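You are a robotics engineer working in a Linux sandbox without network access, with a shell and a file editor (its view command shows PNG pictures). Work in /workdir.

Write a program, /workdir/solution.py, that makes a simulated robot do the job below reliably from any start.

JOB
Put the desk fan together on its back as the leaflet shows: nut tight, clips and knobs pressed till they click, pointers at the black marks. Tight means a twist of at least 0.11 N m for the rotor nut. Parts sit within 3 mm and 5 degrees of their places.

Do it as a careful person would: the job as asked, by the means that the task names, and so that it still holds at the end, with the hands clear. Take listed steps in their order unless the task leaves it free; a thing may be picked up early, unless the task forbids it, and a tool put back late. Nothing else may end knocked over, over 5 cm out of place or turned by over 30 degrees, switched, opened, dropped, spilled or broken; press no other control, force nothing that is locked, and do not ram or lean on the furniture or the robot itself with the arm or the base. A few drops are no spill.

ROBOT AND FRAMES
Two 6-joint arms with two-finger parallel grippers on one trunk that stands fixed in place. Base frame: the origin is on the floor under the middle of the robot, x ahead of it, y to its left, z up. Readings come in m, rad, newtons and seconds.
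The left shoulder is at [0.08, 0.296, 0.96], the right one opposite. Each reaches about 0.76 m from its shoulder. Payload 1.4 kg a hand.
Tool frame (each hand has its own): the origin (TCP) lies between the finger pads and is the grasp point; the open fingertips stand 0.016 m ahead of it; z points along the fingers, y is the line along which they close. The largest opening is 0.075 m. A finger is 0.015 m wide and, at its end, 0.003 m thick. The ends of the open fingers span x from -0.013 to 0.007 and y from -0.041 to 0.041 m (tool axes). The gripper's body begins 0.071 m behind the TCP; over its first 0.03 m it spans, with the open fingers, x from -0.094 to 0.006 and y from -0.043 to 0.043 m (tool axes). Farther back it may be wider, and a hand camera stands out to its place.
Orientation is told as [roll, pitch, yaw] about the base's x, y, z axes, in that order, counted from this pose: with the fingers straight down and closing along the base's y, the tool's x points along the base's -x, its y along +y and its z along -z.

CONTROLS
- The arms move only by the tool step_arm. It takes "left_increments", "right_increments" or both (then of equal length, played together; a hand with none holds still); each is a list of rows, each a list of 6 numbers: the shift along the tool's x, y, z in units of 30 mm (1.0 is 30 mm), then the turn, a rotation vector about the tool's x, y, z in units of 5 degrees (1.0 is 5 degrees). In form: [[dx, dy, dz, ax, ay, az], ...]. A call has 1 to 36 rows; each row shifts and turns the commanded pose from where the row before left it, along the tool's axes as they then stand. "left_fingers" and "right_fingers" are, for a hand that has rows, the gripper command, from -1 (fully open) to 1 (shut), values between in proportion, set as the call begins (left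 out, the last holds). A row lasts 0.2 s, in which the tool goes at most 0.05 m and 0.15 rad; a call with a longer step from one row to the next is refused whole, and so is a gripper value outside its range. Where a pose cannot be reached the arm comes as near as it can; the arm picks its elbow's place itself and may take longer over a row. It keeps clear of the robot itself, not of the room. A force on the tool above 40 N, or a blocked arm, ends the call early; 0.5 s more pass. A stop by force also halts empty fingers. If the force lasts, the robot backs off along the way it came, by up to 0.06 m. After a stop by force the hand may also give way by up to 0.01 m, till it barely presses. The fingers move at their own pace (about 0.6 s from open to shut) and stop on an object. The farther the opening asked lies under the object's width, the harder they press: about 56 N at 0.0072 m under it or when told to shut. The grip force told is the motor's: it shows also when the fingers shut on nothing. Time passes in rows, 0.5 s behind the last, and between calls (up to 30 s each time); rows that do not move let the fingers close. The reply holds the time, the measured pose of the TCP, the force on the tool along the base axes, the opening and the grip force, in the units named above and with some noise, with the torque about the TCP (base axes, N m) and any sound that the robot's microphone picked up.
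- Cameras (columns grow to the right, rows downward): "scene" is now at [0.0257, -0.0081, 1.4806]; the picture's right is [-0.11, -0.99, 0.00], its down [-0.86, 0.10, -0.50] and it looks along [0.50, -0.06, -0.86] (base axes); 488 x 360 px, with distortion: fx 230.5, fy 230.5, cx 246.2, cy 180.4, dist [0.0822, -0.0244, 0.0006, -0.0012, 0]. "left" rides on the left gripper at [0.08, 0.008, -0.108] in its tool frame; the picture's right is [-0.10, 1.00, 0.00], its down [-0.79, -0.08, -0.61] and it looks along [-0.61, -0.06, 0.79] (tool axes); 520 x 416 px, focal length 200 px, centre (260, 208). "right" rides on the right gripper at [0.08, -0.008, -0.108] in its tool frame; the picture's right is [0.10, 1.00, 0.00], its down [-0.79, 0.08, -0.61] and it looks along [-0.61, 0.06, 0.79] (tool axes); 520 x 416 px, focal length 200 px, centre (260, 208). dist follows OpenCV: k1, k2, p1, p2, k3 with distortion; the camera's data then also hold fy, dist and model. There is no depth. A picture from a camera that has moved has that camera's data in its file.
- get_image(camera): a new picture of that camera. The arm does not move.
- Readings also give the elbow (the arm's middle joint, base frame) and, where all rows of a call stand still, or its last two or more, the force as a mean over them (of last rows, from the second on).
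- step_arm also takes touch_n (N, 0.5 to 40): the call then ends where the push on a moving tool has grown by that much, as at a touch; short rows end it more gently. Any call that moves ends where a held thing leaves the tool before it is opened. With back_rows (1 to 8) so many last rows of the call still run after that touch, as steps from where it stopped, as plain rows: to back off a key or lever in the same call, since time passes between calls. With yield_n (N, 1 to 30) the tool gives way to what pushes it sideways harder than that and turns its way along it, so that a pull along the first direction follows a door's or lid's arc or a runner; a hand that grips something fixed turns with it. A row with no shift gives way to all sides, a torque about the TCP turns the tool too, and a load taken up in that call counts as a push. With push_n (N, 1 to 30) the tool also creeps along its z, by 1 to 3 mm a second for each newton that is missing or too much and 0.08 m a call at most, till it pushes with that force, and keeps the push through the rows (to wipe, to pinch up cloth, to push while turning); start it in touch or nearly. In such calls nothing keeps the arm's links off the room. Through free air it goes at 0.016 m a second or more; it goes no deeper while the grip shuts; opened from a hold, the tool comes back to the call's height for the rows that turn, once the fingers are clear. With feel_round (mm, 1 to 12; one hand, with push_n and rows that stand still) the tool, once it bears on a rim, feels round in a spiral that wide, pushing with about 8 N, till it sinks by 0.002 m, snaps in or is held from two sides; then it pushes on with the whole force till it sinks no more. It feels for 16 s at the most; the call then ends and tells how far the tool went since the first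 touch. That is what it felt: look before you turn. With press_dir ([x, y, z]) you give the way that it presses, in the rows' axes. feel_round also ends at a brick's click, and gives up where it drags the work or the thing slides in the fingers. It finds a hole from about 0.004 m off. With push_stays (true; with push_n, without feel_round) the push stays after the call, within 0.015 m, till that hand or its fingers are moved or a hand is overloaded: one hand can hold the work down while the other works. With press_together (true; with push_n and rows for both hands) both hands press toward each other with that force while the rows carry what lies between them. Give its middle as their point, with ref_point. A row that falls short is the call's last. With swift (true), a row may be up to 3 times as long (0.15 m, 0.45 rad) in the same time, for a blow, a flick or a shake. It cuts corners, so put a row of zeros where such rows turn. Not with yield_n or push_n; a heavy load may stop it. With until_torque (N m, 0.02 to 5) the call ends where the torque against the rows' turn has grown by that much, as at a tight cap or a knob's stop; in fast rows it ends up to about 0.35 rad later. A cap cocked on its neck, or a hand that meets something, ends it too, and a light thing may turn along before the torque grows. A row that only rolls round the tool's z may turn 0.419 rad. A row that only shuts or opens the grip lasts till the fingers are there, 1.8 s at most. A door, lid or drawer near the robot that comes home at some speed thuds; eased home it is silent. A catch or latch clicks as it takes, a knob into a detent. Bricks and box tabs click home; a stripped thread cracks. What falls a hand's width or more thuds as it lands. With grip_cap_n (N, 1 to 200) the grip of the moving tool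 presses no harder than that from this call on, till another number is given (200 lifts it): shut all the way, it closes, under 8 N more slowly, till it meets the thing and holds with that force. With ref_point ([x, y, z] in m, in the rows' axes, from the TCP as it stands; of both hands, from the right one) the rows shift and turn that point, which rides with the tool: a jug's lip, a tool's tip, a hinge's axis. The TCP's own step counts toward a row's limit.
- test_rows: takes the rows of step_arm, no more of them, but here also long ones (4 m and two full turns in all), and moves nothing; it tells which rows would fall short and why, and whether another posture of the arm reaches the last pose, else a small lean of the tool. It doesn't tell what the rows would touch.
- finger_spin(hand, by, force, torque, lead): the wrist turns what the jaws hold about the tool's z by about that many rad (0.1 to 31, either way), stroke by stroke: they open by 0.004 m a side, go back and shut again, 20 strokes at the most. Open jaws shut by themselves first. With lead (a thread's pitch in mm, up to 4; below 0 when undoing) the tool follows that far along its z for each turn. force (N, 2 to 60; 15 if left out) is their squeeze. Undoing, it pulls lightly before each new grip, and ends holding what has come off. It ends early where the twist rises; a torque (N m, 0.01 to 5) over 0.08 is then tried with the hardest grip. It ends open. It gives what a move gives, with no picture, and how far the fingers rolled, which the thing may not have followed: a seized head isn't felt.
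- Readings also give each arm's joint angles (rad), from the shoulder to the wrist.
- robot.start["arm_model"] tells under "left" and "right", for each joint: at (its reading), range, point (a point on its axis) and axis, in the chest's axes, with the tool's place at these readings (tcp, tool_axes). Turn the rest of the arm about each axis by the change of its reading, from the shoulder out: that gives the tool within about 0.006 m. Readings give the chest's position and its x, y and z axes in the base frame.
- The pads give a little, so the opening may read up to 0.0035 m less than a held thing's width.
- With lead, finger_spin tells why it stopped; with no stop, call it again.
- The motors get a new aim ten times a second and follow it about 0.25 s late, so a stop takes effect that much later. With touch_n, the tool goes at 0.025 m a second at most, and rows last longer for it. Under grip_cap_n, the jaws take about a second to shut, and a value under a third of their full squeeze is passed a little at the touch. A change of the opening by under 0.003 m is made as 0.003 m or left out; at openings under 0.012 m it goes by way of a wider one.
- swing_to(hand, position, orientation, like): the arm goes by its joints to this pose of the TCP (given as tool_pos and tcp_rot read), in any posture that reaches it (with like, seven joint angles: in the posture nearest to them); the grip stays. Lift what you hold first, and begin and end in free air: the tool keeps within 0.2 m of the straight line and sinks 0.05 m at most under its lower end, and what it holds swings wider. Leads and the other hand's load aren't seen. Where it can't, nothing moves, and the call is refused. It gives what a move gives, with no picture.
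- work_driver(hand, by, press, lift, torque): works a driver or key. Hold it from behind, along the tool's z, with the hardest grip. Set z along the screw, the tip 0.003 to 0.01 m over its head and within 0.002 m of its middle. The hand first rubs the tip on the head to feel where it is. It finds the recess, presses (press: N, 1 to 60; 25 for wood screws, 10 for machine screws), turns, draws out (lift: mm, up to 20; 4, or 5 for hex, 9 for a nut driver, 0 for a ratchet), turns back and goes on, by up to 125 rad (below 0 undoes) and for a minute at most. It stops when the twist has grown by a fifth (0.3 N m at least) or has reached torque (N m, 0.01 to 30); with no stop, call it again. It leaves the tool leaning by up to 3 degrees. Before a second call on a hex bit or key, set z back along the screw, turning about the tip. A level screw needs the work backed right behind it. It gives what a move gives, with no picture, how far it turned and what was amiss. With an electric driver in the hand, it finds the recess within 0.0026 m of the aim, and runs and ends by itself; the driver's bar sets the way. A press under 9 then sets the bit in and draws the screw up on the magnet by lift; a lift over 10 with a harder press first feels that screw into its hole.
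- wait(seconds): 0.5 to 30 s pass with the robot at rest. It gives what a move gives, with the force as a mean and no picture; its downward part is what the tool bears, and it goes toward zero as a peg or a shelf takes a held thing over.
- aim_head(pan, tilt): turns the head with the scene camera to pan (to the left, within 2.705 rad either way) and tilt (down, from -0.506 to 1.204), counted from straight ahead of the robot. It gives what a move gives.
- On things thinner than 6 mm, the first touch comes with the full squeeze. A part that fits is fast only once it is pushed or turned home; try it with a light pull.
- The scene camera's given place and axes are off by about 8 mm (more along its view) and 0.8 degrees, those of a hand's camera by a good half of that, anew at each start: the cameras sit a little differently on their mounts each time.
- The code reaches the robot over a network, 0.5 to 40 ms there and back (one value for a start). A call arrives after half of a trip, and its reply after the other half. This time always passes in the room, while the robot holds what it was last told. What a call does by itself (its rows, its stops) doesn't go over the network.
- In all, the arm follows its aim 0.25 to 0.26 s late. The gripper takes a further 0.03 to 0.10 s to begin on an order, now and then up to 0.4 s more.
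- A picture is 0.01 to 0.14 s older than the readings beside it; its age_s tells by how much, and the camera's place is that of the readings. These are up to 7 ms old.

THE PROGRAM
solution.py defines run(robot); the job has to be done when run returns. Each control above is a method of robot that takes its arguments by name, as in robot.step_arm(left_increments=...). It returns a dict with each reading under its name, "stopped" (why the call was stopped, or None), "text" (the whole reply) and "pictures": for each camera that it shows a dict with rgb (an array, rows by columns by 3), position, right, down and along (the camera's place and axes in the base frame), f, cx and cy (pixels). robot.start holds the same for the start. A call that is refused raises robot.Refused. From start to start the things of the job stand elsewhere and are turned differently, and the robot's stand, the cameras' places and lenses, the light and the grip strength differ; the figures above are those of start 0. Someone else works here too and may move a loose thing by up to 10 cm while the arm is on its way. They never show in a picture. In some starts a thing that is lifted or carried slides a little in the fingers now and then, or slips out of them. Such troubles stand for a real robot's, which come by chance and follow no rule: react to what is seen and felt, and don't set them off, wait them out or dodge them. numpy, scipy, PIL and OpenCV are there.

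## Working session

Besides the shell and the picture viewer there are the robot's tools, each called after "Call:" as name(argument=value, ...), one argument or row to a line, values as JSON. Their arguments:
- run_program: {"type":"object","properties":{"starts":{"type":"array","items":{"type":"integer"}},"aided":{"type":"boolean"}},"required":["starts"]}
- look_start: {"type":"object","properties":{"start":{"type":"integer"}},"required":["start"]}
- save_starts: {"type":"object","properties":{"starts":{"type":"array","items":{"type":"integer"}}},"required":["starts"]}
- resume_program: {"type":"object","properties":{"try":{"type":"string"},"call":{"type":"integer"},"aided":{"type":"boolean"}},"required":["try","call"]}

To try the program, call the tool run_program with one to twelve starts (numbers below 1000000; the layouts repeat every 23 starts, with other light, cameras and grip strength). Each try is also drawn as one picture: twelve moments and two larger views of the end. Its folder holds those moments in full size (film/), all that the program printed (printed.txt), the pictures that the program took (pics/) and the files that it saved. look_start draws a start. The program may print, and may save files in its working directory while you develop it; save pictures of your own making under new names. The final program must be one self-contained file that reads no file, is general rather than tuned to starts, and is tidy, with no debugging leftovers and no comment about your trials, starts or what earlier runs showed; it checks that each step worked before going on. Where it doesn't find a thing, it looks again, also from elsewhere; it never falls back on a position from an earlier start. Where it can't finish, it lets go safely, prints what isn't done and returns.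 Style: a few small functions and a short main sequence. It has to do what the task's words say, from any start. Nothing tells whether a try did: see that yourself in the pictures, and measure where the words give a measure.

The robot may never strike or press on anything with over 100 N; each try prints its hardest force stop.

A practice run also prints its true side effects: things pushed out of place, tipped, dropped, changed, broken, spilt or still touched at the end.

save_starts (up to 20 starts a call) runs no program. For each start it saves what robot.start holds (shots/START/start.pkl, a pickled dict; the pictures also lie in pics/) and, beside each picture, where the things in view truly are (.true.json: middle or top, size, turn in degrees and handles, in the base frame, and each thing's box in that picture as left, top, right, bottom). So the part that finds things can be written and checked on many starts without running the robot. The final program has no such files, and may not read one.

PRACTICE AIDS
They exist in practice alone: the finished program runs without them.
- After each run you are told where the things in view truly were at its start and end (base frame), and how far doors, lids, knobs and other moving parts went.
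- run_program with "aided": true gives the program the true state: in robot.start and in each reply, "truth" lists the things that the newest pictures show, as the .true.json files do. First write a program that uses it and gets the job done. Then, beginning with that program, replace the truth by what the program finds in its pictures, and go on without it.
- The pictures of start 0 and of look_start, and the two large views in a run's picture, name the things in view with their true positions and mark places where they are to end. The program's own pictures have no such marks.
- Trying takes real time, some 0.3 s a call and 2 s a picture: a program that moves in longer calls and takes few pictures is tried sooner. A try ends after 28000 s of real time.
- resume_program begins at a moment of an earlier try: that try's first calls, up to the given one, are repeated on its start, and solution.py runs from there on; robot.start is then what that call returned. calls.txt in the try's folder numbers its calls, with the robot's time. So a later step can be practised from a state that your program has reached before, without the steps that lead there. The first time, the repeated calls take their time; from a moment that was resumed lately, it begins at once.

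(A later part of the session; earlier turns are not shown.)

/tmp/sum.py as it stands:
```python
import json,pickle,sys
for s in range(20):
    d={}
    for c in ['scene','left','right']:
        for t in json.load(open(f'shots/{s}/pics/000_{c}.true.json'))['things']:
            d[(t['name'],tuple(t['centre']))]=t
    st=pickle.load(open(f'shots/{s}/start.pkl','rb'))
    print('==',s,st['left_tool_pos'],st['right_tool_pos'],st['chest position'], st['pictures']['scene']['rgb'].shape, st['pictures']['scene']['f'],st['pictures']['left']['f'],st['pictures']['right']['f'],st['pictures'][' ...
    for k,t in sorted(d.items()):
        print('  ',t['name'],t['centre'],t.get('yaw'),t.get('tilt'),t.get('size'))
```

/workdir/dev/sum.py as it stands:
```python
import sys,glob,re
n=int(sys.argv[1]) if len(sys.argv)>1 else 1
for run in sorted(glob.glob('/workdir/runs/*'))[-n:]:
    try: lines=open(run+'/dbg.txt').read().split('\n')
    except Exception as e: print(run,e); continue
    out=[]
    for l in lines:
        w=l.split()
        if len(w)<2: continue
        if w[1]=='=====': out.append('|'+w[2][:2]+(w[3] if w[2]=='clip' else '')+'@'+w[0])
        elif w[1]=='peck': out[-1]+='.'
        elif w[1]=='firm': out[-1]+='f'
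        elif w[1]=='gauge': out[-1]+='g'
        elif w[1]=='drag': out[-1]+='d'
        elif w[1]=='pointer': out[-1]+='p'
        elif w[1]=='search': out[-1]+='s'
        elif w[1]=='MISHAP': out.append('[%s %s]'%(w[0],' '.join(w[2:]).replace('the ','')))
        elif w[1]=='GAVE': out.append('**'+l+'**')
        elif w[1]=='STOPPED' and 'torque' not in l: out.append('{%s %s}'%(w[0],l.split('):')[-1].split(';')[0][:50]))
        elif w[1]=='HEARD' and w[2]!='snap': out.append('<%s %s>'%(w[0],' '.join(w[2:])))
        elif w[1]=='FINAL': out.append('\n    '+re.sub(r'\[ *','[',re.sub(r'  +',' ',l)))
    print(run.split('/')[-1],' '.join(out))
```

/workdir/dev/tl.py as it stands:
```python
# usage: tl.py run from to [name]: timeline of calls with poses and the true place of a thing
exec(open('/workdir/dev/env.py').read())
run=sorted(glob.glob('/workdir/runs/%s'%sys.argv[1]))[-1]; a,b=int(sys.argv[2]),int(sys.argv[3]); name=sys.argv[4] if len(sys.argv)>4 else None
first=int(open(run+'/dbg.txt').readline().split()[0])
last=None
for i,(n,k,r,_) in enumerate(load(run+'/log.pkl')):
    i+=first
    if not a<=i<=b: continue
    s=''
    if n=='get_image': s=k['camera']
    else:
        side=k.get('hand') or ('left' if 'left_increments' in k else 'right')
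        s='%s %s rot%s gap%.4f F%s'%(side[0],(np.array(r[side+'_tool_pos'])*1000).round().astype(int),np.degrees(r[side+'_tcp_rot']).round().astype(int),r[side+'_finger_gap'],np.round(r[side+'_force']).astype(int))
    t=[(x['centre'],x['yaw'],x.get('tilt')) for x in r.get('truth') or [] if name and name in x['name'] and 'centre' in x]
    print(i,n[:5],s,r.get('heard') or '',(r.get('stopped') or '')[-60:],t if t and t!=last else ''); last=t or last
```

Call:
run_program(
  starts=[33,34,35,36,37,38,39,40,41,42,46,47],
  aided=true,
)

```text
start 33: the program ran to its end; ended at 963 s after 528 calls; force stops 0; side effects: none; picture: runs/040_start33/film.png
truly, at the start (base frame, m): fan rotor middle [0.649, 0.211, 0.76], turned -90.0 degrees; front grille middle [0.645, -0.22, 0.758], turned -90.0 degrees; rotor nut middle [0.535, 0.15, 0.755], turned -180.0 degrees; grille clip middle [0.51, -0.15, 0.754], turned -180.0 degrees; grille clip middle [0.506, -0.292, 0.754], turned 151.0 degrees; grille clip middle [0.592, -0.388, 0.746], turned 60.0 degrees; grille clip middle [0.49, 0.21, 0.754], turned -180.0 degrees; speed knob middle [0.535, 0.275, 0.756], turned -55.0 degrees; timer knob middle [0.452, 0.295, 0.756], turned -154.0 degrees; room door lever middle [0.339, -0.684, 1.021], turned to -0.0 degrees (shut 0.0, open 40.0); yellow t-shirt middle [0.593, 0.46, 0.792], its own corners (two of the hem, then the upper outer ends) [[0.703, 0.486, 0.795], [0.7, 0.41, 0.789], [0.621, 0.393, 0.791], [0.624, 0.523, 0.792]], the middle of its top edge [0.705, 0.462, 0.791], 27% lying open; desk fan case middle [0.595, 0.0, 0.786], turned -90.0 degrees; drying board middle [0.595, 0.0, 0.744], turned -90.0 degrees; folded t-shirt middle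 [0.613, 0.452, 0.771], turned -89.0 degrees; folded t-shirt middle [0.611, 0.455, 0.75], turned -91.0 degrees
truly, at the end (base frame, m): fan rotor middle [0.525, 0.005, 0.782], turned -123.0 degrees; front grille middle [0.528, 0.008, 0.82], turned -62.0 degrees; rotor nut middle [0.528, 0.007, 0.802], turned -103.0 degrees; grille clip middle [0.595, -0.065, 0.822], turned -178.0 degrees; grille clip middle [0.455, -0.06, 0.822], turned -179.0 degrees; grille clip middle [0.46, 0.08, 0.822], turned 109.0 degrees; grille clip middle [0.6, 0.075, 0.822], turned 165.0 degrees; speed knob middle [0.487, 0.131, 0.824], turned -1.0 degrees; timer knob middle [0.577, 0.128, 0.824], turned -2.0 degrees; yellow t-shirt middle [0.593, 0.46, 0.792], its own corners (two of the hem, then the upper outer ends) [[0.703, 0.486, 0.795], [0.7, 0.41, 0.789], [0.621, 0.393, 0.791], [0.624, 0.523, 0.792]], the middle of its top edge [0.705, 0.462, 0.791], 27% lying open; folded t-shirt middle [0.613, 0.452, 0.771], turned -89.0 degrees; folded t-shirt middle [0.611, 0.455, 0.75], turned -91.0 degrees; desk fan case middle [0.528, 0.032, 0.786], turned -2.0 degrees
truly, parts that move: room door lever turns from 0 (shut) to 40 (open) degrees: -0 at the start, -0 to -0 on the way, -0 at the end
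done

start 34: the program ran to its end; ended at 902 s after 557 calls; force stops 0; side effects: none; picture: runs/040_start34/film.png
truly, at the start (base frame, m): fan rotor middle [0.649, 0.161, 0.76], turned -90.0 degrees; front grille middle [0.645, -0.27, 0.758], turned -90.0 degrees; rotor nut middle [0.535, 0.1, 0.755], turned -180.0 degrees; grille clip middle [0.51, -0.2, 0.754], turned -180.0 degrees; grille clip middle [0.495, -0.265, 0.754], turned -180.0 degrees; grille clip middle [0.567, -0.394, 0.746], turned -75.0 degrees; grille clip middle [0.49, 0.16, 0.754], turned -180.0 degrees; speed knob middle [0.535, 0.225, 0.756], turned -55.0 degrees; timer knob middle [0.487, 0.262, 0.756], turned -174.0 degrees; room door lever middle [0.339, -0.734, 1.021], turned to -0.0 degrees (shut 0.0, open 40.0); yellow t-shirt middle [0.593, 0.41, 0.792], its own corners (two of the hem, then the upper outer ends) [[0.703, 0.436, 0.795], [0.7, 0.36, 0.789], [0.621, 0.343, 0.791], [0.624, 0.473, 0.792]], the middle of its top edge [0.705, 0.412, 0.791], 27% lying open; folded t-shirt middle [0.613, 0.402, 0.771], turned -89.0 degrees; folded t-shirt middle [0.611, 0.405, 0.75], turned -91.0 degrees; desk fan case middle [0.595, -0.05, 0.786], turned -90.0 degrees; drying board middle [0.595, -0.05, 0.744], turned -90.0 degrees
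truly, at the end (base frame, m): fan rotor middle [0.521, -0.034, 0.782], turned -6.0 degrees; front grille middle [0.516, -0.033, 0.82], turned -61.0 degrees; rotor nut middle [0.517, -0.033, 0.802], turned -107.0 degrees; grille clip middle [0.448, 0.038, 0.822], turned -151.0 degrees; grille clip middle [0.446, -0.102, 0.822], turned -165.0 degrees; grille clip middle [0.586, -0.104, 0.822], turned -45.0 degrees; grille clip middle [0.588, 0.036, 0.822], turned -166.0 degrees; speed knob middle [0.474, 0.09, 0.824], turned 0.0 degrees; timer knob middle [0.564, 0.088, 0.824], turned 0.0 degrees; yellow t-shirt middle [0.593, 0.41, 0.792], its own corners (two of the hem, then the upper outer ends) [[0.703, 0.436, 0.795], [0.7, 0.36, 0.789], [0.621, 0.343, 0.791], [0.624, 0.473, 0.792]], the middle of its top edge [0.705, 0.412, 0.791], 27% lying open; folded t-shirt middle [0.613, 0.402, 0.771], turned -89.0 degrees; folded t-shirt middle [0.611, 0.405, 0.75], turned -91.0 degrees
truly, parts that move: room door lever turns from 0 (shut) to 40 (open) degrees: -0 at the start, -0 to -0 on the way, -0 at the end
Trying again: the nut isn't where it was.
done

start 35: the program ran to its end; ended at 853 s after 527 calls; force stops 0; side effects: none; picture: runs/040_start35/film.png
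truly, at the start (base frame, m): fan rotor middle [0.649, 0.161, 0.76], turned -90.0 degrees; front grille middle [0.645, -0.27, 0.758], turned -90.0 degrees; rotor nut middle [0.535, 0.1, 0.755], turned 180.0 degrees; grille clip middle [0.51, -0.2, 0.754], turned 180.0 degrees; grille clip middle [0.495, -0.265, 0.754], turned 180.0 degrees; grille clip middle [0.535, -0.425, 0.746], turned -52.0 degrees; grille clip middle [0.49, 0.16, 0.754], turned 180.0 degrees; speed knob middle [0.535, 0.225, 0.756], turned -55.0 degrees; timer knob middle [0.475, 0.225, 0.756], turned -55.0 degrees; yellow t-shirt middle [0.593, 0.41, 0.792], its own corners (two of the hem, then the upper outer ends) [[0.704, 0.435, 0.795], [0.701, 0.36, 0.789], [0.621, 0.343, 0.791], [0.624, 0.473, 0.792]], the middle of its top edge [0.705, 0.412, 0.791], 27% lying open
truly, at the end (base frame, m): fan rotor middle [0.513, -0.039, 0.782], turned -124.0 degrees; front grille middle [0.517, -0.037, 0.82], turned -56.0 degrees; rotor nut middle [0.516, -0.037, 0.802], turned -117.0 degrees; grille clip middle [0.441, 0.028, 0.822], turned -149.0 degrees; grille clip middle [0.451, -0.112, 0.822], turned -163.0 degrees; grille clip middle [0.591, -0.101, 0.822], turned -19.0 degrees; grille clip middle [0.58, 0.038, 0.822], turned 166.0 degrees; speed knob middle [0.462, 0.081, 0.824], turned 3.0 degrees; timer knob middle [0.551, 0.088, 0.824], turned 4.0 degrees; yellow t-shirt middle [0.593, 0.41, 0.792], its own corners (two of the hem, then the upper outer ends) [[0.704, 0.435, 0.795], [0.701, 0.36, 0.789], [0.621, 0.343, 0.791], [0.624, 0.473, 0.792]], the middle of its top edge [0.705, 0.412, 0.791], 27% lying open; folded t-shirt middle [0.613, 0.402, 0.771], turned -89.0 degrees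; folded t-shirt middle [0.611, 0.405, 0.75], turned -91.0 degrees; desk fan case middle [0.514, -0.012, 0.786], turned 4.0 degrees
truly, parts that move: room door lever turns from 0 (shut) to 40 (open) degrees: -0 at the start, -0 to -0 on the way, -0 at the end
Trying again: the orange knob isn't where it was.
done

start 36: the program ran to its end; ended at 837 s after 519 calls; force stops 0; side effects: none; picture: runs/040_start36/film.png
truly, at the start (base frame, m): fan rotor middle [0.649, 0.111, 0.76], turned -90.0 degrees; front grille middle [0.645, -0.32, 0.758], turned -90.0 degrees; rotor nut middle [0.535, 0.05, 0.755], turned 180.0 degrees; grille clip middle [0.51, -0.25, 0.754], turned 180.0 degrees; grille clip middle [0.495, -0.315, 0.754], turned 180.0 degrees; grille clip middle [0.505, -0.407, 0.754], turned 75.0 degrees; grille clip middle [0.49, 0.11, 0.754], turned 180.0 degrees; speed knob middle [0.535, 0.175, 0.756], turned -55.0 degrees; timer knob middle [0.457, 0.183, 0.756], turned -88.0 degrees; desk fan case middle [0.595, -0.1, 0.786], turned -90.0 degrees; drying board middle [0.595, -0.1, 0.744], turned -90.0 degrees; yellow t-shirt middle [0.593, 0.36, 0.792], its own corners (two of the hem, then the upper outer ends) [[0.704, 0.385, 0.795], [0.7, 0.31, 0.789], [0.621, 0.293, 0.791], [0.624, 0.423, 0.792]], the middle of its top edge [0.705, 0.362, 0.791], 27% lying open; folded t-shirt middle [0.613, 0.352, 0.771], turned -89.0 degrees; folded t-shirt middle [0.611, 0.355, 0.75], turned -91.0 degrees
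truly, at the end (base frame, m): fan rotor middle [0.524, -0.09, 0.782], turned 2.0 degrees; front grille middle [0.521, -0.09, 0.82], turned -60.0 degrees; rotor nut middle [0.521, -0.089, 0.802], turned -118.0 degrees; grille clip middle [0.451, -0.16, 0.822], turned -163.0 degrees; grille clip middle [0.59, -0.019, 0.822], turned -149.0 degrees; grille clip middle [0.591, -0.159, 0.822], turned 107.0 degrees; grille clip middle [0.45, -0.02, 0.822], turned 150.0 degrees; speed knob middle [0.475, 0.032, 0.824], turned 0.0 degrees; timer knob middle [0.565, 0.033, 0.824], turned 0.0 degrees; yellow t-shirt middle [0.593, 0.36, 0.792], its own corners (two of the hem, then the upper outer ends) [[0.704, 0.385, 0.795], [0.7, 0.31, 0.789], [0.621, 0.293, 0.791], [0.624, 0.423, 0.792]], the middle of its top edge [0.705, 0.362, 0.791], 27% lying open; folded t-shirt middle [0.613, 0.352, 0.771], turned -89.0 degrees; folded t-shirt middle [0.611, 0.355, 0.75], turned -91.0 degrees; desk fan case middle [0.521, -0.064, 0.786], turned 0.0 degrees; drying board middle [0.594, -0.1, 0.744], turned -90.0 degrees
truly, parts that move: room door lever turns from 0 (shut) to 40 (open) degrees: -0 at the start, -0 to -0 on the way, -0 at the end
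Trying again: the rotor isn't where it was.
done

start 37: the program ran to its end; ended at 848 s after 515 calls; force stops 0; side effects: none; picture: runs/040_start37/film.png
truly, at the start (base frame, m): fan rotor middle [0.649, 0.161, 0.76], turned -90.0 degrees; front grille middle [0.645, -0.27, 0.758], turned -90.0 degrees; rotor nut middle [0.535, 0.1, 0.755], turned 180.0 degrees; grille clip middle [0.51, -0.2, 0.754], turned 180.0 degrees; grille clip middle [0.495, -0.265, 0.754], turned 180.0 degrees; grille clip middle [0.472, -0.375, 0.751], turned -167.0 degrees; grille clip middle [0.49, 0.16, 0.754], turned 180.0 degrees; speed knob middle [0.535, 0.225, 0.756], turned -55.0 degrees; timer knob middle [0.475, 0.225, 0.756], turned -55.0 degrees; desk fan case middle [0.595, -0.05, 0.786], turned -90.0 degrees; drying board middle [0.595, -0.05, 0.744], turned -90.0 degrees
truly, at the end (base frame, m): fan rotor middle [0.527, -0.04, 0.782], turned 3.0 degrees; front grille middle [0.523, -0.038, 0.82], turned -58.0 degrees; rotor nut middle [0.523, -0.039, 0.802], turned -101.0 degrees; grille clip middle [0.45, 0.027, 0.822], turned -148.0 degrees; grille clip middle [0.596, -0.106, 0.822], turned -161.0 degrees; grille clip middle [0.456, -0.112, 0.822], turned 169.0 degrees; grille clip middle [0.59, 0.034, 0.822], turned 167.0 degrees; speed knob middle [0.472, 0.08, 0.824], turned 5.0 degrees; timer knob middle [0.562, 0.085, 0.824], turned 2.0 degrees; yellow t-shirt middle [0.593, 0.41, 0.792], its own corners (two of the hem, then the upper outer ends) [[0.704, 0.435, 0.795], [0.701, 0.36, 0.789], [0.621, 0.343, 0.791], [0.624, 0.473, 0.792]], the middle of its top edge [0.705, 0.412, 0.791], 27% lying open; folded t-shirt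 middle [0.613, 0.402, 0.771], turned -89.0 degrees; folded t-shirt middle [0.611, 0.405, 0.75], turned -91.0 degrees
truly, parts that move: room door lever turns from 0 (shut) to 40 (open) degrees: -0 at the start, -0 to -0 on the way, -0 at the end
Trying again: the rotor isn't where it was.
done

start 38: the program ran to its end; ended at 930 s after 564 calls; force stops 0; side effects: none; picture: runs/040_start38/film.png
truly, at the start (base frame, m): fan rotor middle [0.649, 0.261, 0.76], turned -90.0 degrees; front grille middle [0.645, -0.17, 0.758], turned -90.0 degrees; rotor nut middle [0.535, 0.2, 0.755], turned 180.0 degrees; grille clip middle [0.51, -0.1, 0.754], turned 180.0 degrees; grille clip middle [0.495, -0.165, 0.754], turned 180.0 degrees; grille clip middle [0.547, -0.334, 0.746], turned -68.0 degrees; grille clip middle [0.49, 0.26, 0.754], turned 180.0 degrees; speed knob middle [0.522, 0.339, 0.756], turned -177.0 degrees; timer knob middle [0.451, 0.361, 0.756], turned 177.0 degrees; room door lever middle [0.338, -0.634, 1.021], turned to -0.0 degrees (shut 0.0, open 40.0)
truly, at the end (base frame, m): fan rotor middle [0.516, 0.049, 0.782], turned -7.0 degrees; front grille middle [0.513, 0.051, 0.82], turned -67.0 degrees; rotor nut middle [0.513, 0.051, 0.802], turned -129.0 degrees; grille clip middle [0.574, -0.028, 0.822], turned 174.0 degrees; grille clip middle [0.435, -0.01, 0.822], turned -174.0 degrees; grille clip middle [0.452, 0.129, 0.822], turned -19.0 degrees; grille clip middle [0.591, 0.111, 0.822], turned 155.0 degrees; speed knob middle [0.483, 0.177, 0.824], turned -6.0 degrees; timer knob middle [0.572, 0.166, 0.824], turned -6.0 degrees; room door lever middle [0.338, -0.634, 1.021], turned to -0.0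 degrees (shut 0.0, open 40.0); yellow t-shirt middle [0.593, 0.51, 0.792], its own corners (two of the hem, then the upper outer ends) [[0.704, 0.535, 0.795], [0.701, 0.46, 0.789], [0.621, 0.443, 0.791], [0.624, 0.573, 0.792]], the middle of its top edge [0.705, 0.512, 0.791], 27% lying open; folded t-shirt middle [0.613, 0.502, 0.771], turned -89.0 degrees; desk fan case middle [0.516, 0.075, 0.786], turned -7.0 degrees; folded t-shirt middle [0.611, 0.505, 0.75], turned -91.0 degrees
truly, parts that move: room door lever turns from 0 (shut) to 40 (open) degrees: -0 at the start, -0 to -0 on the way, -0 at the end
Trying again: the nut isn't in the fingers.
Trying again: the nut isn't in the fingers.
Trying again: the clip isn't where it was.
done

start 39: the program ran to its end; ended at 828 s after 497 calls; force stops 0; side effects: none; picture: runs/040_start39/film.png
truly, at the start (base frame, m): fan rotor middle [0.649, 0.161, 0.76], turned -90.0 degrees; front grille middle [0.645, -0.27, 0.758], turned -90.0 degrees; rotor nut middle [0.535, 0.1, 0.755], turned 180.0 degrees; grille clip middle [0.51, -0.2, 0.754], turned 180.0 degrees; grille clip middle [0.495, -0.265, 0.754], turned 180.0 degrees; grille clip middle [0.475, -0.364, 0.754], turned -77.0 degrees; grille clip middle [0.49, 0.16, 0.754], turned 180.0 degrees; speed knob middle [0.535, 0.225, 0.756], turned -55.0 degrees; timer knob middle [0.475, 0.225, 0.756], turned -55.0 degrees; yellow t-shirt middle [0.593, 0.41, 0.792], its own corners (two of the hem, then the upper outer ends) [[0.704, 0.435, 0.795], [0.701, 0.36, 0.789], [0.621, 0.343, 0.791], [0.624, 0.473, 0.792]], the middle of its top edge [0.705, 0.412, 0.791], 27% lying open; desk fan case middle [0.595, -0.05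, 0.786], turned -90.0 degrees
truly, at the end (base frame, m): fan rotor middle [0.524, -0.041, 0.782], turned 1.0 degrees; front grille middle [0.52, -0.041, 0.82], turned -58.0 degrees; rotor nut middle [0.52, -0.04, 0.802], turned -117.0 degrees; grille clip middle [0.448, 0.027, 0.822], turned -146.0 degrees; grille clip middle [0.593, -0.108, 0.822], turned -161.0 degrees; grille clip middle [0.453, -0.113, 0.822], turned -44.0 degrees; grille clip middle [0.588, 0.032, 0.822], turned 168.0 degrees; speed knob middle [0.471, 0.08, 0.824], turned 2.0 degrees; timer knob middle [0.561, 0.083, 0.824], turned 1.0 degrees; yellow t-shirt middle [0.593, 0.41, 0.792], its own corners (two of the hem, then the upper outer ends) [[0.704, 0.435, 0.795], [0.701, 0.36, 0.789], [0.621, 0.343, 0.791], [0.624, 0.473, 0.792]], the middle of its top edge [0.705, 0.412, 0.791], 27% lying open; folded t-shirt middle [0.613, 0.402, 0.771], turned -89.0 degrees; folded t-shirt middle [0.611, 0.405, 0.75], turned -91.0 degrees; desk fan case middle [0.519, -0.015, 0.786], turned 2.0 degrees
truly, parts that move: room door lever turns from 0 (shut) to 40 (open) degrees: -0 at the start, -0 to -0 on the way, -0 at the end
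Trying again: the clip isn't where it was.
done

start 40: the program ran to its end; ended at 843 s after 503 calls; force stops 0; side effects: none; picture: runs/040_start40/film.png
truly, at the start (base frame, m): fan rotor middle [0.649, 0.161, 0.76], turned -90.0 degrees; front grille middle [0.645, -0.27, 0.758], turned -90.0 degrees; rotor nut middle [0.535, 0.1, 0.755], turned 180.0 degrees; grille clip middle [0.51, -0.2, 0.754], turned 180.0 degrees; grille clip middle [0.495, -0.265, 0.754], turned 180.0 degrees; grille clip middle [0.499, -0.418, 0.746], turned -93.0 degrees; grille clip middle [0.49, 0.16, 0.754], turned 180.0 degrees; speed knob middle [0.535, 0.225, 0.756], turned -55.0 degrees; timer knob middle [0.468, 0.264, 0.756], turned 10.0 degrees; room door lever middle [0.338, -0.734, 1.021], turned to -0.0 degrees (shut 0.0, open 40.0)
truly, at the end (base frame, m): fan rotor middle [0.524, -0.042, 0.782], turned 7.0 degrees; front grille middle [0.521, -0.042, 0.82], turned -59.0 degrees; rotor nut middle [0.521, -0.042, 0.802], turned -58.0 degrees; grille clip middle [0.449, 0.027, 0.822], turned -148.0 degrees; grille clip middle [0.452, -0.113, 0.822], turned -148.0 degrees; grille clip middle [0.592, -0.11, 0.822], turned -59.0 degrees; grille clip middle [0.589, 0.03, 0.822], turned 167.0 degrees; speed knob middle [0.473, 0.08, 0.824], turned 2.0 degrees; timer knob middle [0.563, 0.081, 0.824], turned 3.0 degrees; yellow t-shirt middle [0.593, 0.41, 0.792], its own corners (two of the hem, then the upper outer ends) [[0.704, 0.435, 0.795], [0.701, 0.36, 0.789], [0.621, 0.343, 0.791], [0.624, 0.473, 0.792]], the middle of its top edge [0.705, 0.412, 0.791], 27% lying open; folded t-shirt middle [0.613, 0.402, 0.771], turned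 -89.0 degrees; folded t-shirt middle [0.611, 0.405, 0.75], turned -91.0 degrees; desk fan case middle [0.52, -0.017, 0.786], turned 1.0 degrees
truly, parts that move: room door lever turns from 0 (shut) to 40 (open) degrees: -0 at the start, -0 to -0 on the way, -0 at the end
Trying again: the clip isn't where it was.
done

start 41: the program ran to its end; ended at 839 s after 521 calls; force stops 0; side effects: none; picture: runs/040_start41/film.png
truly, at the start (base frame, m): fan rotor middle [0.649, 0.261, 0.76], turned -90.0 degrees; front grille middle [0.645, -0.17, 0.758], turned -90.0 degrees; rotor nut middle [0.535, 0.2, 0.755], turned 180.0 degrees; grille clip middle [0.51, -0.1, 0.754], turned 180.0 degrees; grille clip middle [0.519, -0.247, 0.754], turned -175.0 degrees; grille clip middle [0.651, -0.337, 0.746], turned 112.0 degrees; grille clip middle [0.49, 0.26, 0.754], turned 180.0 degrees; speed knob middle [0.545, 0.361, 0.756], turned 176.0 degrees; timer knob middle [0.475, 0.325, 0.756], turned -55.0 degrees; room door lever middle [0.338, -0.634, 1.021], turned to -0.0 degrees (shut 0.0, open 40.0); yellow t-shirt middle [0.593, 0.51, 0.792], its own corners (two of the hem, then the upper outer ends) [[0.704, 0.535, 0.795], [0.701, 0.46, 0.789], [0.621, 0.443, 0.791], [0.624, 0.573, 0.792]], the middle of its top edge [0.705, 0.512, 0.791], 27% lying open; folded t-shirt middle [0.613, 0.502, 0.771], turned -89.0 degrees; folded t-shirt middle [0.611, 0.505, 0.75], turned -91.0 degrees; desk fan case middle [0.595, 0.05, 0.786], turned -90.0 degrees; drying board middle [0.595, 0.05, 0.744], turned -90.0 degrees
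truly, at the end (base frame, m): fan rotor middle [0.522, 0.053, 0.782], turned -4.0 degrees; front grille middle [0.518, 0.053, 0.82], turned -64.0 degrees; rotor nut middle [0.518, 0.053, 0.802], turned -109.0 degrees; grille clip middle [0.583, -0.022, 0.822], turned 176.0 degrees; grille clip middle [0.443, -0.012, 0.822], turned -150.0 degrees; grille clip middle [0.453, 0.128, 0.822], turned 151.0 degrees; grille clip middle [0.593, 0.118, 0.822], turned 159.0 degrees; speed knob middle [0.482, 0.178, 0.824], turned -2.0 degrees; timer knob middle [0.572, 0.172, 0.824], turned -6.0 degrees; room door lever middle [0.338, -0.634, 1.021], turned to -0.0 degrees (shut 0.0, open 40.0); yellow t-shirt middle [0.593, 0.51, 0.792], its own corners (two of the hem, then the upper outer ends) [[0.704, 0.535, 0.795], [0.701, 0.46, 0.789], [0.621, 0.443, 0.791], [0.624, 0.573, 0.792]], the middle of its top edge [0.705, 0.512, 0.791], 27% lying open; folded t-shirt middle [0.613, 0.502, 0.771], turned -89.0 degrees; desk fan case middle [0.52, 0.078, 0.786], turned -4.0 degrees; folded t-shirt middle [0.611, 0.505, 0.75], turned -91.0 degrees
truly, parts that move: room door lever turns from 0 (shut) to 40 (open) degrees: -0 at the start, -0 to -0 on the way, -0 at the end
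done

start 42: the program ran to its end; ended at 790 s after 476 calls; force stops 0; side effects: none; picture: runs/040_start42/film.png
truly, at the start (base frame, m): fan rotor middle [0.649, 0.161, 0.76], turned -90.0 degrees; front grille middle [0.645, -0.27, 0.758], turned -90.0 degrees; rotor nut middle [0.535, 0.1, 0.755], turned 180.0 degrees; grille clip middle [0.51, -0.2, 0.754], turned 180.0 degrees; grille clip middle [0.495, -0.265, 0.754], turned 180.0 degrees; grille clip middle [0.623, -0.413, 0.746], turned -141.0 degrees; grille clip middle [0.49, 0.16, 0.754], turned 180.0 degrees; speed knob middle [0.545, 0.24, 0.756], turned -19.0 degrees; timer knob middle [0.475, 0.225, 0.756], turned -55.0 degrees; desk fan case middle [0.595, -0.05, 0.786], turned -90.0 degrees; drying board middle [0.595, -0.05, 0.744], turned -90.0 degrees
truly, at the end (base frame, m): fan rotor middle [0.524, -0.036, 0.782], turned 6.0 degrees; front grille middle [0.521, -0.036, 0.82], turned -55.0 degrees; rotor nut middle [0.52, -0.036, 0.802], turned -118.0 degrees; grille clip middle [0.596, -0.099, 0.822], turned -177.0 degrees; grille clip middle [0.457, -0.112, 0.822], turned -161.0 degrees; grille clip middle [0.444, 0.027, 0.822], turned -95.0 degrees; grille clip middle [0.584, 0.04, 0.822], turned 166.0 degrees; speed knob middle [0.464, 0.081, 0.824], turned 7.0 degrees; timer knob middle [0.554, 0.09, 0.824], turned 4.0 degrees; yellow t-shirt middle [0.593, 0.41, 0.792], its own corners (two of the hem, then the upper outer ends) [[0.704, 0.435, 0.795], [0.701, 0.36, 0.789], [0.621, 0.343, 0.791], [0.624, 0.473, 0.792]], the middle of its top edge [0.705, 0.412, 0.791], 27% lying open; folded t-shirt middle [0.613, 0.402, 0.771], turned -89.0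 degrees; folded t-shirt middle [0.611, 0.405, 0.75], turned -91.0 degrees; desk fan case middle [0.518, -0.011, 0.786], turned 5.0 degrees
truly, parts that move: room door lever turns from 0 (shut) to 40 (open) degrees: -0 at the start, -0 to -0 on the way, -0 at the end
done

start 46: the program ran to its end; ended at 822 s after 509 calls; force stops 0; side effects: none; picture: runs/040_start46/film.png
truly, at the start (base frame, m): fan rotor middle [0.649, 0.261, 0.76], turned -90.0 degrees; front grille middle [0.645, -0.17, 0.758], turned -90.0 degrees; rotor nut middle [0.535, 0.2, 0.755], turned 180.0 degrees; grille clip middle [0.51, -0.1, 0.754], turned 180.0 degrees; grille clip middle [0.495, -0.165, 0.754], turned 180.0 degrees; grille clip middle [0.515, -0.271, 0.752], turned 2.0 degrees; grille clip middle [0.49, 0.26, 0.754], turned 180.0 degrees; speed knob middle [0.535, 0.325, 0.756], turned -55.0 degrees; timer knob middle [0.475, 0.325, 0.756], turned -55.0 degrees; room door lever middle [0.338, -0.634, 1.021], turned to -0.0 degrees (shut 0.0, open 40.0); yellow t-shirt middle [0.593, 0.51, 0.792], its own corners (two of the hem, then the upper outer ends) [[0.704, 0.535, 0.795], [0.701, 0.46, 0.789], [0.621, 0.443, 0.791], [0.624, 0.573, 0.792]], the middle of its top edge [0.705, 0.512, 0.791], 27% lying open
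truly, at the end (base frame, m): fan rotor middle [0.531, 0.056, 0.782], turned 1.0 degrees; front grille middle [0.526, 0.056, 0.82], turned -59.0 degrees; rotor nut middle [0.527, 0.057, 0.802], turned -119.0 degrees; grille clip middle [0.455, 0.126, 0.822], turned -151.0 degrees; grille clip middle [0.598, -0.012, 0.822], turned -164.0 degrees; grille clip middle [0.458, -0.014, 0.822], turned 31.0 degrees; grille clip middle [0.595, 0.128, 0.822], turned 164.0 degrees; speed knob middle [0.48, 0.178, 0.824], turned 1.0 degrees; timer knob middle [0.57, 0.18, 0.824], turned -1.0 degrees; room door lever middle [0.338, -0.634, 1.021], turned to -0.0 degrees (shut 0.0, open 40.0); yellow t-shirt middle [0.593, 0.51, 0.792], its own corners (two of the hem, then the upper outer ends) [[0.704, 0.535, 0.795], [0.701, 0.46, 0.789], [0.621, 0.443, 0.791], [0.624, 0.573, 0.792]], the middle of its top edge [0.705, 0.512, 0.791], 27% lying open; desk fan case middle [0.526, 0.082, 0.786], turned 1.0 degrees; folded t-shirt middle [0.613, 0.502, 0.771], turned -89.0 degrees; folded t-shirt middle [0.611, 0.505, 0.75], turned -91.0 degrees
truly, parts that move: room door lever turns from 0 (shut) to 40 (open) degrees: -0 at the start, -0 to -0 on the way, -0 at the end
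done

start 47: the program ran to its end; ended at 827 s after 497 calls; force stops 0; side effects: none; picture: runs/040_start47/film.png
truly, at the start (base frame, m): fan rotor middle [0.649, 0.161, 0.76], turned -90.0 degrees; front grille middle [0.645, -0.27, 0.758], turned -90.0 degrees; rotor nut middle [0.535, 0.1, 0.755], turned 180.0 degrees; grille clip middle [0.51, -0.2, 0.754], turned 180.0 degrees; grille clip middle [0.495, -0.265, 0.754], turned 180.0 degrees; grille clip middle [0.51, -0.33, 0.754], turned 180.0 degrees; grille clip middle [0.49, 0.16, 0.754], turned 180.0 degrees; speed knob middle [0.535, 0.225, 0.756], turned -55.0 degrees; timer knob middle [0.483, 0.241, 0.756], turned -122.0 degrees; yellow t-shirt middle [0.593, 0.41, 0.792], its own corners (two of the hem, then the upper outer ends) [[0.704, 0.435, 0.795], [0.701, 0.36, 0.789], [0.621, 0.343, 0.791], [0.624, 0.473, 0.792]], the middle of its top edge [0.705, 0.412, 0.791], 27% lying open; desk fan case middle [0.595, -0.05, 0.786], turned -90.0 degrees; drying board middle [0.595, -0.05, 0.744], turned -90.0 degrees
truly, at the end (base frame, m): fan rotor middle [0.516, -0.043, 0.782], turned -145.0 degrees; front grille middle [0.519, -0.042, 0.82], turned -58.0 degrees; rotor nut middle [0.519, -0.041, 0.802], turned -119.0 degrees; grille clip middle [0.591, -0.109, 0.822], turned -177.0 degrees; grille clip middle [0.451, -0.113, 0.822], turned -163.0 degrees; grille clip middle [0.447, 0.027, 0.822], turned -135.0 degrees; grille clip middle [0.587, 0.031, 0.822], turned 166.0 degrees; speed knob middle [0.47, 0.079, 0.824], turned 2.0 degrees; timer knob middle [0.56, 0.082, 0.824], turned 1.0 degrees; yellow t-shirt middle [0.593, 0.41, 0.792], its own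 corners (two of the hem, then the upper outer ends) [[0.704, 0.435, 0.795], [0.701, 0.36, 0.789], [0.621, 0.343, 0.791], [0.624, 0.473, 0.792]], the middle of its top edge [0.705, 0.412, 0.791], 27% lying open; folded t-shirt middle [0.613, 0.402, 0.771], turned -89.0 degrees; folded t-shirt middle [0.611, 0.405, 0.75], turned -91.0 degrees
truly, parts that move: room door lever turns from 0 (shut) to 40 (open) degrees: -0 at the start, -0 to -0 on the way, -0 at the end
done
```

```bash
cd /workdir; python dev/sum.py 12 | cut -c1-400
```

```text
040_start33 |su@0 |ro@21d. |nu@62g. |gr@266dd. |cl1@321. |cl2@348.f |cl3@377. |cl4@400.f. |bl@435. |bl@464pp |or@477. |or@500ppp 
    528 FINAL ro:[-2 2 0] t0 y-121 nu:[0 -1 1] t0 y-101 gr:[1 -1 0] t0 y-60 cl:[0 0 0] t0 y167 cl:[1 0 0] t0 y-177 cl:[0 0 0] t0 y-176 cl:[1 0 0] t0 y111 bl:[0 -1 0] t0 y1 or:[0 -1 0] t0 y0
040_start34 |su@0 |ro@21d. |nu@66 [74 nut isn't where it was]g. |gr@282dd. |cl1@338. |cl2@367.f |cl3@396. |cl4@423. |bl@450.. |bl@489pp |or@502. |or@529ppp 
    557 FINAL ro: nu: gr: cl: cl: cl: cl: bl: or:
040_start35 |su@0 |ro@21d. |nu@67g. |gr@252d.f.f |cl1@302. |cl2@331.f. |cl3@372.f. |cl4@410. |bl@435. |bl@460pp |or@473 [481 orange knob isn't where it was]. |or@510pp 
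    527 FINAL ro:[-2 3 0] t0 y-128 nu:[0 0 1] t0 y-121 gr:[0 -1 0] t0 y-60 cl:[0 1 0] t0 y162 cl:[0 0 0] t0 y-167 cl:[1 -1 0] t0 y-23 cl:[0 0 0] t0 y-153 bl:[-1 0 0] t0 y-1 or:[0 1 0] t0 y0
040_start36 |su@0 |ro@21d [45 rotor isn't where it was]. |nu@76g. |gr@282d. |cl1@322.f |cl2@347. |cl3@374.f |cl4@399. |bl@428. |bl@455pp |or@468. |or@491ppp 
    519 FINAL ro:[-1 -3 0] t0 y2 nu:[0 0 1] t0 y-118 gr:[-1 0 0] t0 y-60 cl:[0 1 0] t0 y-149 cl:[-1 0 0] t0 y-163 cl:[0 0 0] t0 y107 cl:[-1 1 0] t0 y150 bl:[-2 1 0] t0 y0 or:[-1 1 0] t0 y0
040_start37 |su@0 |ro@21d [45 rotor isn't where it was]. |nu@76g. |gr@281d.. |cl1@331.f |cl2@358. |cl3@388. |cl4@415. |bl@442. |bl@471p |or@473.f |or@498pp 
    515 FINAL ro: nu: gr: cl: cl: cl: cl: bl: or:
040_start38 |su@0 |ro@21d. |nu@62g. [212 nut isn't in fingers] [222 nut isn't in fingers] |gr@281d.f |cl1@325. |cl2@350. |cl3@379 [387 clip isn't where it was].f |cl4@418ss..f |bl@458. |bl@487ppp |or@511. |or@536ppp 
    564 FINAL ro:[-1 -3 0] t0 y0 nu:[1 0 1] t0 y-122 gr:[1 0 0] t0 y-60 cl:[0 0 0] t0 y162 cl:[1 0 0] t0 y-167 cl:[0 0 0] t0 y-179 cl:[1 0 0] t0 y-12 bl:[0 0 0] t0 y1 or:[0 1 0] t0 y1
040_start39 |su@0 |ro@21d. |nu@64g. |gr@248d. |cl1@286.f |cl2@313. |cl3@339. |cl4@366 [374 clip isn't where it was]. |bl@401. |bl@430pp |or@443.. |or@480pp 
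    497 FINAL ro:[-1 -4 0] t0 y-1 nu:[0 0 1] t0 y-119 gr:[-1 0 0] t0 y-60 cl:[0 -1 0] t0 y166 cl:[-1 -1 0] t0 y-46 cl:[-1 -1 0] t0 y-163 cl:[-1 -1 0] t0 y-148 bl:[-1 0 0] t0 y0 or:[-1 0 0] t0 y-1
040_start40 |su@0 |ro@21d. |nu@62g. |gr@267d. |cl1@307. |cl2@332 [342 clip isn't where it was].f. |cl3@383. |cl4@410. |bl@432. |bl@457pp |or@470.f |or@497p 
    503 FINAL ro:[0 -4 0] t0 y6 nu:[0 -1 1] t0 y-59 gr:[0 -1 0] t0 y-60 cl:[1 0 0] t0 y166 cl:[0 0 0] t0 y-149 cl:[1 0 0] t0 y-60 cl:[0 0 0] t0 y-149 bl:[0 0 0] t0 y1 or:[0 0 0] t0 y2
040_start41 |su@0 |ro@21d. |nu@62g. |gr@263d. |cl1@305.f |cl2@332. |cl3@361.f |cl4@388. |bl@413. |bl@442ppp |or@466.f |or@493ppp 
    521 FINAL ro:[0 -4 0] t0 y0 nu:[0 0 1] t0 y-105 gr:[0 0 0] t0 y-60 cl:[0 0 0] t0 y163 cl:[0 1 0] t0 y-146 cl:[0 0 0] t0 y-180 cl:[0 0 0] t0 y155 bl:[0 0 0] t0 y2 or:[0 0 0] t0 y-2
040_start42 |su@0 |ro@21d. |nu@66g. |gr@251d. |cl1@287. |cl2@316. |cl3@341. |cl4@368.. |bl@401. |bl@430p |or@432. |or@459pp 
    476 FINAL ro:[0 -4 0] t0 y1 nu:[0 0 1] t0 y-123 gr:[0 -1 0] t0 y-60 cl:[0 0 0] t0 y161 cl:[0 0 0] t0 y-166 cl:[1 0 0] t0 y178 cl:[-1 0 0] t0 y-100 bl:[-1 1 0] t0 y2 or:[0 0 0] t0 y-1
040_start46 |su@0 |ro@21d. |nu@62g. |gr@261d. |cl1@303. |cl2@328. |cl3@359.f |cl4@386.f.f |bl@423. |bl@452pp |or@465. |or@492pp 
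    509 FINAL ro:[-1 -5 0] t0 y0 nu:[0 -1 1] t0 y-120 gr:[-1 0 0] t0 y-60 cl:[0 0 0] t0 y163 cl:[0 0 0] t0 y30 cl:[0 0 0] t0 y-165 cl:[0 0 0] t0 y-152 bl:[-1 -1 0] t0 y0 or:[0 -1 0] t0 y-2
040_start47 |su@0 |ro@21d. |nu@62g. |gr@259d. |cl1@296. |cl2@325. |cl3@354. |cl4@381. |bl@406. |bl@433pp |or@446. |or@469ppp 
    497 FINAL ro: nu: gr: cl: cl: cl: cl: bl: or:
```

```bash
cd /workdir && for s in 33 35 47 40; do echo == $s; awk '/===== rotor/,/===== nut/' runs/040_start$s/dbg.txt | grep -v "hold\|hover" | cut -c1-150; done; python dev/tl.py 040_start33 40 270 "fan rotor" | grep "\[(\[" | cut -c1-150 | head -40
```

```text
== 33
21 ===== rotor
21 drag left 7 7 [-91.5   0.   62.  114.7 114.7 -23.2]
34  case [ 0.6 -0.9  1.3  0.   0.  -0.9]
36   above 1 1
37 pick rotor left 1.36 [647.3 243.  751.6   0.    0.  -14.8] [-12.  32.]
39   refit True 110 0.77 [ 0.5 -0.5 -0.   0.1 -0.1  0. ]
41   gap 0.0335 [-1.9  0.9  2. ] [-0.3  0.5 -0.5]
55   peck 0 [-2.2  0.9 -9.2] [ 1.6 -0.4  3.5] TRUE [ -3  -4 -10] t1 y0
62   examine True 84 0.59 [-0.3 -0.2  0.5 -0.3 -0.2 -0.4] TRUE [-1 -5  0] t0 y-1
62 ===== nut
== 35
21 ===== rotor
21 drag right 7 7 [ -91.5    0.    62.  -124.3  124.3    6.2]
36  case [ 1.7 -0.5  3.4  0.   0.   0.4]
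40   above 1 1
41 pick rotor left 1.74 [649.8 141.9 745.9   0.    0.   51.6] [-12.  36.]
43   refit True 105 0.74 [ 0.7 -0.5  0.1 -0.1 -0.1 -0.2]
45   gap 0.0338 [-1.8  1.1  2.2] [ 2.4 -1.1 -0.3]
60   peck 0 [-1.7  0.9 -9.6] [ 1.  -0.3  2.8] TRUE [ -2  -3 -10] t1 y0
67   examine True 85 0.6 [-0.4 -0.2  0.5 -0.1 -0.2 -0.3] TRUE [-1 -4  0] t0 y0
67 ===== nut
== 47
21 ===== rotor
21 drag right 7 7 [ -91.5    0.    62.  -124.3  124.3    6.2]
36  case [-3.4 -0.2  1.9  0.   0.   1.2]
40   above 1 1
41 pick rotor left 1.64 [650.  160.5 744.9   0.    0.   54.3] [ 0. 32.]
43   refit True 115 0.81 [-0.3 -1.8  1.8 -0.4 -0.1 -0.1]
45   gap 0.0341 [-1.6  0.5  1.2] [-4.2 -0.7 -2.4]
55   peck 0 [-1.6  1.4 -9.3] [ 1.2 -1.5  2.9] TRUE [ -2  -3 -10] t1 y0
62   examine True 88 0.62 [-0.6 -0.1  0.7 -0.2 -0.3 -1.3] TRUE [-1 -4  0] t0 y-1
62 ===== nut
== 40
21 ===== rotor
21 drag right 7 7 [ -91.5    0.    62.  -119.7  119.7   15. ]
36  case [-0.4  3.6 -0.3  0.   0.   1.6]
40   above 1 1
41 pick rotor left 1.55 [651.7 181.3 745.8   0.    0.  -16.6] [ 0. 32.]
43   refit True 111 0.78 [-0.2  1.3  0.2 -0.1  0.  72. ]
45   gap 0.0337 [-1.1 -1.2  3. ] [-0.3 -0.7  2. ]
55   peck 0 [ -5.9   3.1 -17.1] [ 0.6 -0.8  0.6] TRUE [ -1  -3 -20] t2 y7
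62   examine True 87 0.61 [-0.8  0.5  1.  -0.3 -0.2  5.9] TRUE [ 0 -4  0] t0 y6
62 ===== nut
40 step_ l [646 213 781] rot[  4 -33 -23] gap0.0495 F[1 0 1]   [([0.649, 0.211, 0.76], -90.0, 0)]
41 step_ l [647 213 781] rot[  4 -33 -23] gap0.0335 F[-2  1  2]   [([0.651, 0.213, 0.76], -90.0, 0)]
42 step_ l [636 215 880] rot[  4 -32 -23] gap0.0335 F[10 -1  0]   [([0.639, 0.214, 0.856], -90.0, 1)]
43 step_ l [482  -5 883] rot[  3 -33 -27] gap0.0335 F[-4  4 -3]   [([0.486, -0.003, 0.858], -95.0, 1)]
44 get_i left   [([0.486, -0.003, 0.859], -95.0, 1)]
45 step_ l [483  -6 863] rot[  2 -34 -26] gap0.0335 F[ 3 -2  0]   [([0.488, -0.004, 0.839], -94.0, 0)]
46 get_i left   [([0.487, -0.003, 0.838], -94.0, 0)]
47 step_ l [480  -7 849] rot[  2 -34 -26] gap0.0335 F[0 0 2]   [([0.485, -0.003, 0.824], -94.0, 1)]
48 get_i left   [([0.485, -0.003, 0.824], -94.0, 0)]
49 step_ l [480  -8 847] rot[  2 -34 -26] gap0.0335 F[-5  5 -1]   [([0.485, -0.004, 0.823], -94.0, 0)]
50 get_i left   [([0.485, -0.004, 0.823], -94.0, 1)]
51 step_ l [481  -8 848] rot[  2 -34 -26] gap0.0335 F[ 0  1 -1]   [([0.486, -0.005, 0.823], -94.0, 0)]
53 step_ l [480  -8 835] rot[  3 -34 -26] gap0.0335 F[2 0 1]   [([0.485, -0.004, 0.811], -94.0, 0)]
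54 step_ l [477  -6 829] rot[  2 -33 -26] gap0.0335 F[2 0 4]   [([0.482, -0.003, 0.805], -94.0, 1)]
56 step_ l [480  -7 806] rot[  2 -34 -26] gap0.0335 F[-1  0  4]   [([0.484, -0.004, 0.782], -95.0, 0)]
90 step_ l [482  -8 822] rot[  2 -18 -37] gap0.0261 F[ 3 -1  3]   [([0.483, -0.002, 0.782], -95.0, 0)]
101 step_ l [478 -11 821] rot[ -1 -40  42] gap0.0265 F[ 2 -4  3]   [([0.482, -0.001, 0.782], -95.0, 0)]
107 step_ l [482   2 837] rot[   1  -35 -117] gap0.0425 F[ 0  0 -2]   [([0.482, 0.0, 0.782], -95.0, 0)]
112 step_ l [476 -12 822] rot[ -1 -40  42] gap0.0269 F[0 1 1]   [([0.481, 0.0, 0.782], -95.0, 0)]
123 step_ l [475 -11 824] rot[ -1 -40  42] gap0.0261 F[-2  2  2]   [([0.481, 0.001, 0.782], -95.0, 0)]
134 step_ l [474 -10 820] rot[ -1 -40  42] gap0.0265 F[ 1 -1  2]   [([0.48, 0.002, 0.782], -96.0, 0)]
145 step_ l [473  -8 821] rot[ -1 -40  42] gap0.0265 F[ 3 -3  0]   [([0.478, 0.004, 0.782], -96.0, 0)]
156 step_ l [472  -8 825] rot[ -1 -40  42] gap0.0265 F[ 4 -5  0]   [([0.478, 0.005, 0.782], -96.0, 0)]
166 step_ l [472  -5 820] rot[ -1 -40  42] gap0.0265 F[ 2 -2  0]   [([0.476, 0.006, 0.782], -97.0, 0)]
168 step_ l [481   8 808] rot[   1  -34 -118] gap0.0269 F[-5  2 13]   [([0.475, 0.006, 0.782], -120.0, 0)]
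169 step_ l [481   6 812] rot[   1  -34 -118] gap0.0269 F[ 3 -2  1]   [([0.475, 0.006, 0.782], -121.0, 0)]
170 step_ l [477   8 813] rot[  -1  -34 -117] gap0.0429 F[0 0 1]   [([0.476, 0.006, 0.782], -123.0, 1)]
171 step_ l [476  10 841] rot[  -1  -34 -117] gap0.0429 F[-6  3 -1]   [([0.476, 0.006, 0.782], -123.0, 0)]
176 step_ l [471  -4 822] rot[ -1 -40  42] gap0.0265 F[ 4 -5  0]   [([0.474, 0.008, 0.782], -123.0, 0)]
186 step_ l [470  -2 820] rot[ -1 -40  42] gap0.0265 F[ 4 -5  0]   [([0.473, 0.01, 0.782], -124.0, 0)]
188 step_ l [479  10 809] rot[   0  -34 -118] gap0.0269 F[-6  3 12]   [([0.472, 0.009, 0.782], -126.0, 0)]
189 step_ l [478   9 812] rot[   1  -34 -118] gap0.0269 F[-5  1  0]   [([0.473, 0.009, 0.782], -126.0, 0)]
190 step_ l [478   9 812] rot[   1  -34 -118] gap0.0429 F[-5  2  1]   [([0.473, 0.009, 0.782], -128.0, 0)]
191 step_ l [475  11 838] rot[   0  -34 -118] gap0.0429 F[ 2 -1 -1]   [([0.473, 0.01, 0.782], -128.0, 0)]
196 step_ l [468  -2 820] rot[ -1 -40  42] gap0.0265 F[ 6 -8  0]   [([0.471, 0.011, 0.782], -128.0, 0)]
198 step_ l [478  11 809] rot[   0  -33 -117] gap0.0265 F[-7  2 13]   [([0.471, 0.012, 0.782], -154.0, 0)]
200 step_ l [476  11 811] rot[   0  -34 -117] gap0.0425 F[ 6 -2  0]   [([0.471, 0.012, 0.782], -157.0, 0)]
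201 step_ l [474  12 838] rot[  -1  -34 -117] gap0.0425 F[ 7 -2 -1]   [([0.471, 0.012, 0.782], -154.0, 0)]
206 step_ l [468  -1 819] rot[ -1 -40  42] gap0.0269 F[ 2 -4  0]   [([0.47, 0.013, 0.782], -155.0, 0)]
208 step_ l [478  12 809] rot[   0  -33 -118] gap0.0265 F[-1  1 13]   [([0.471, 0.012, 0.782], -158.0, 0)]
```

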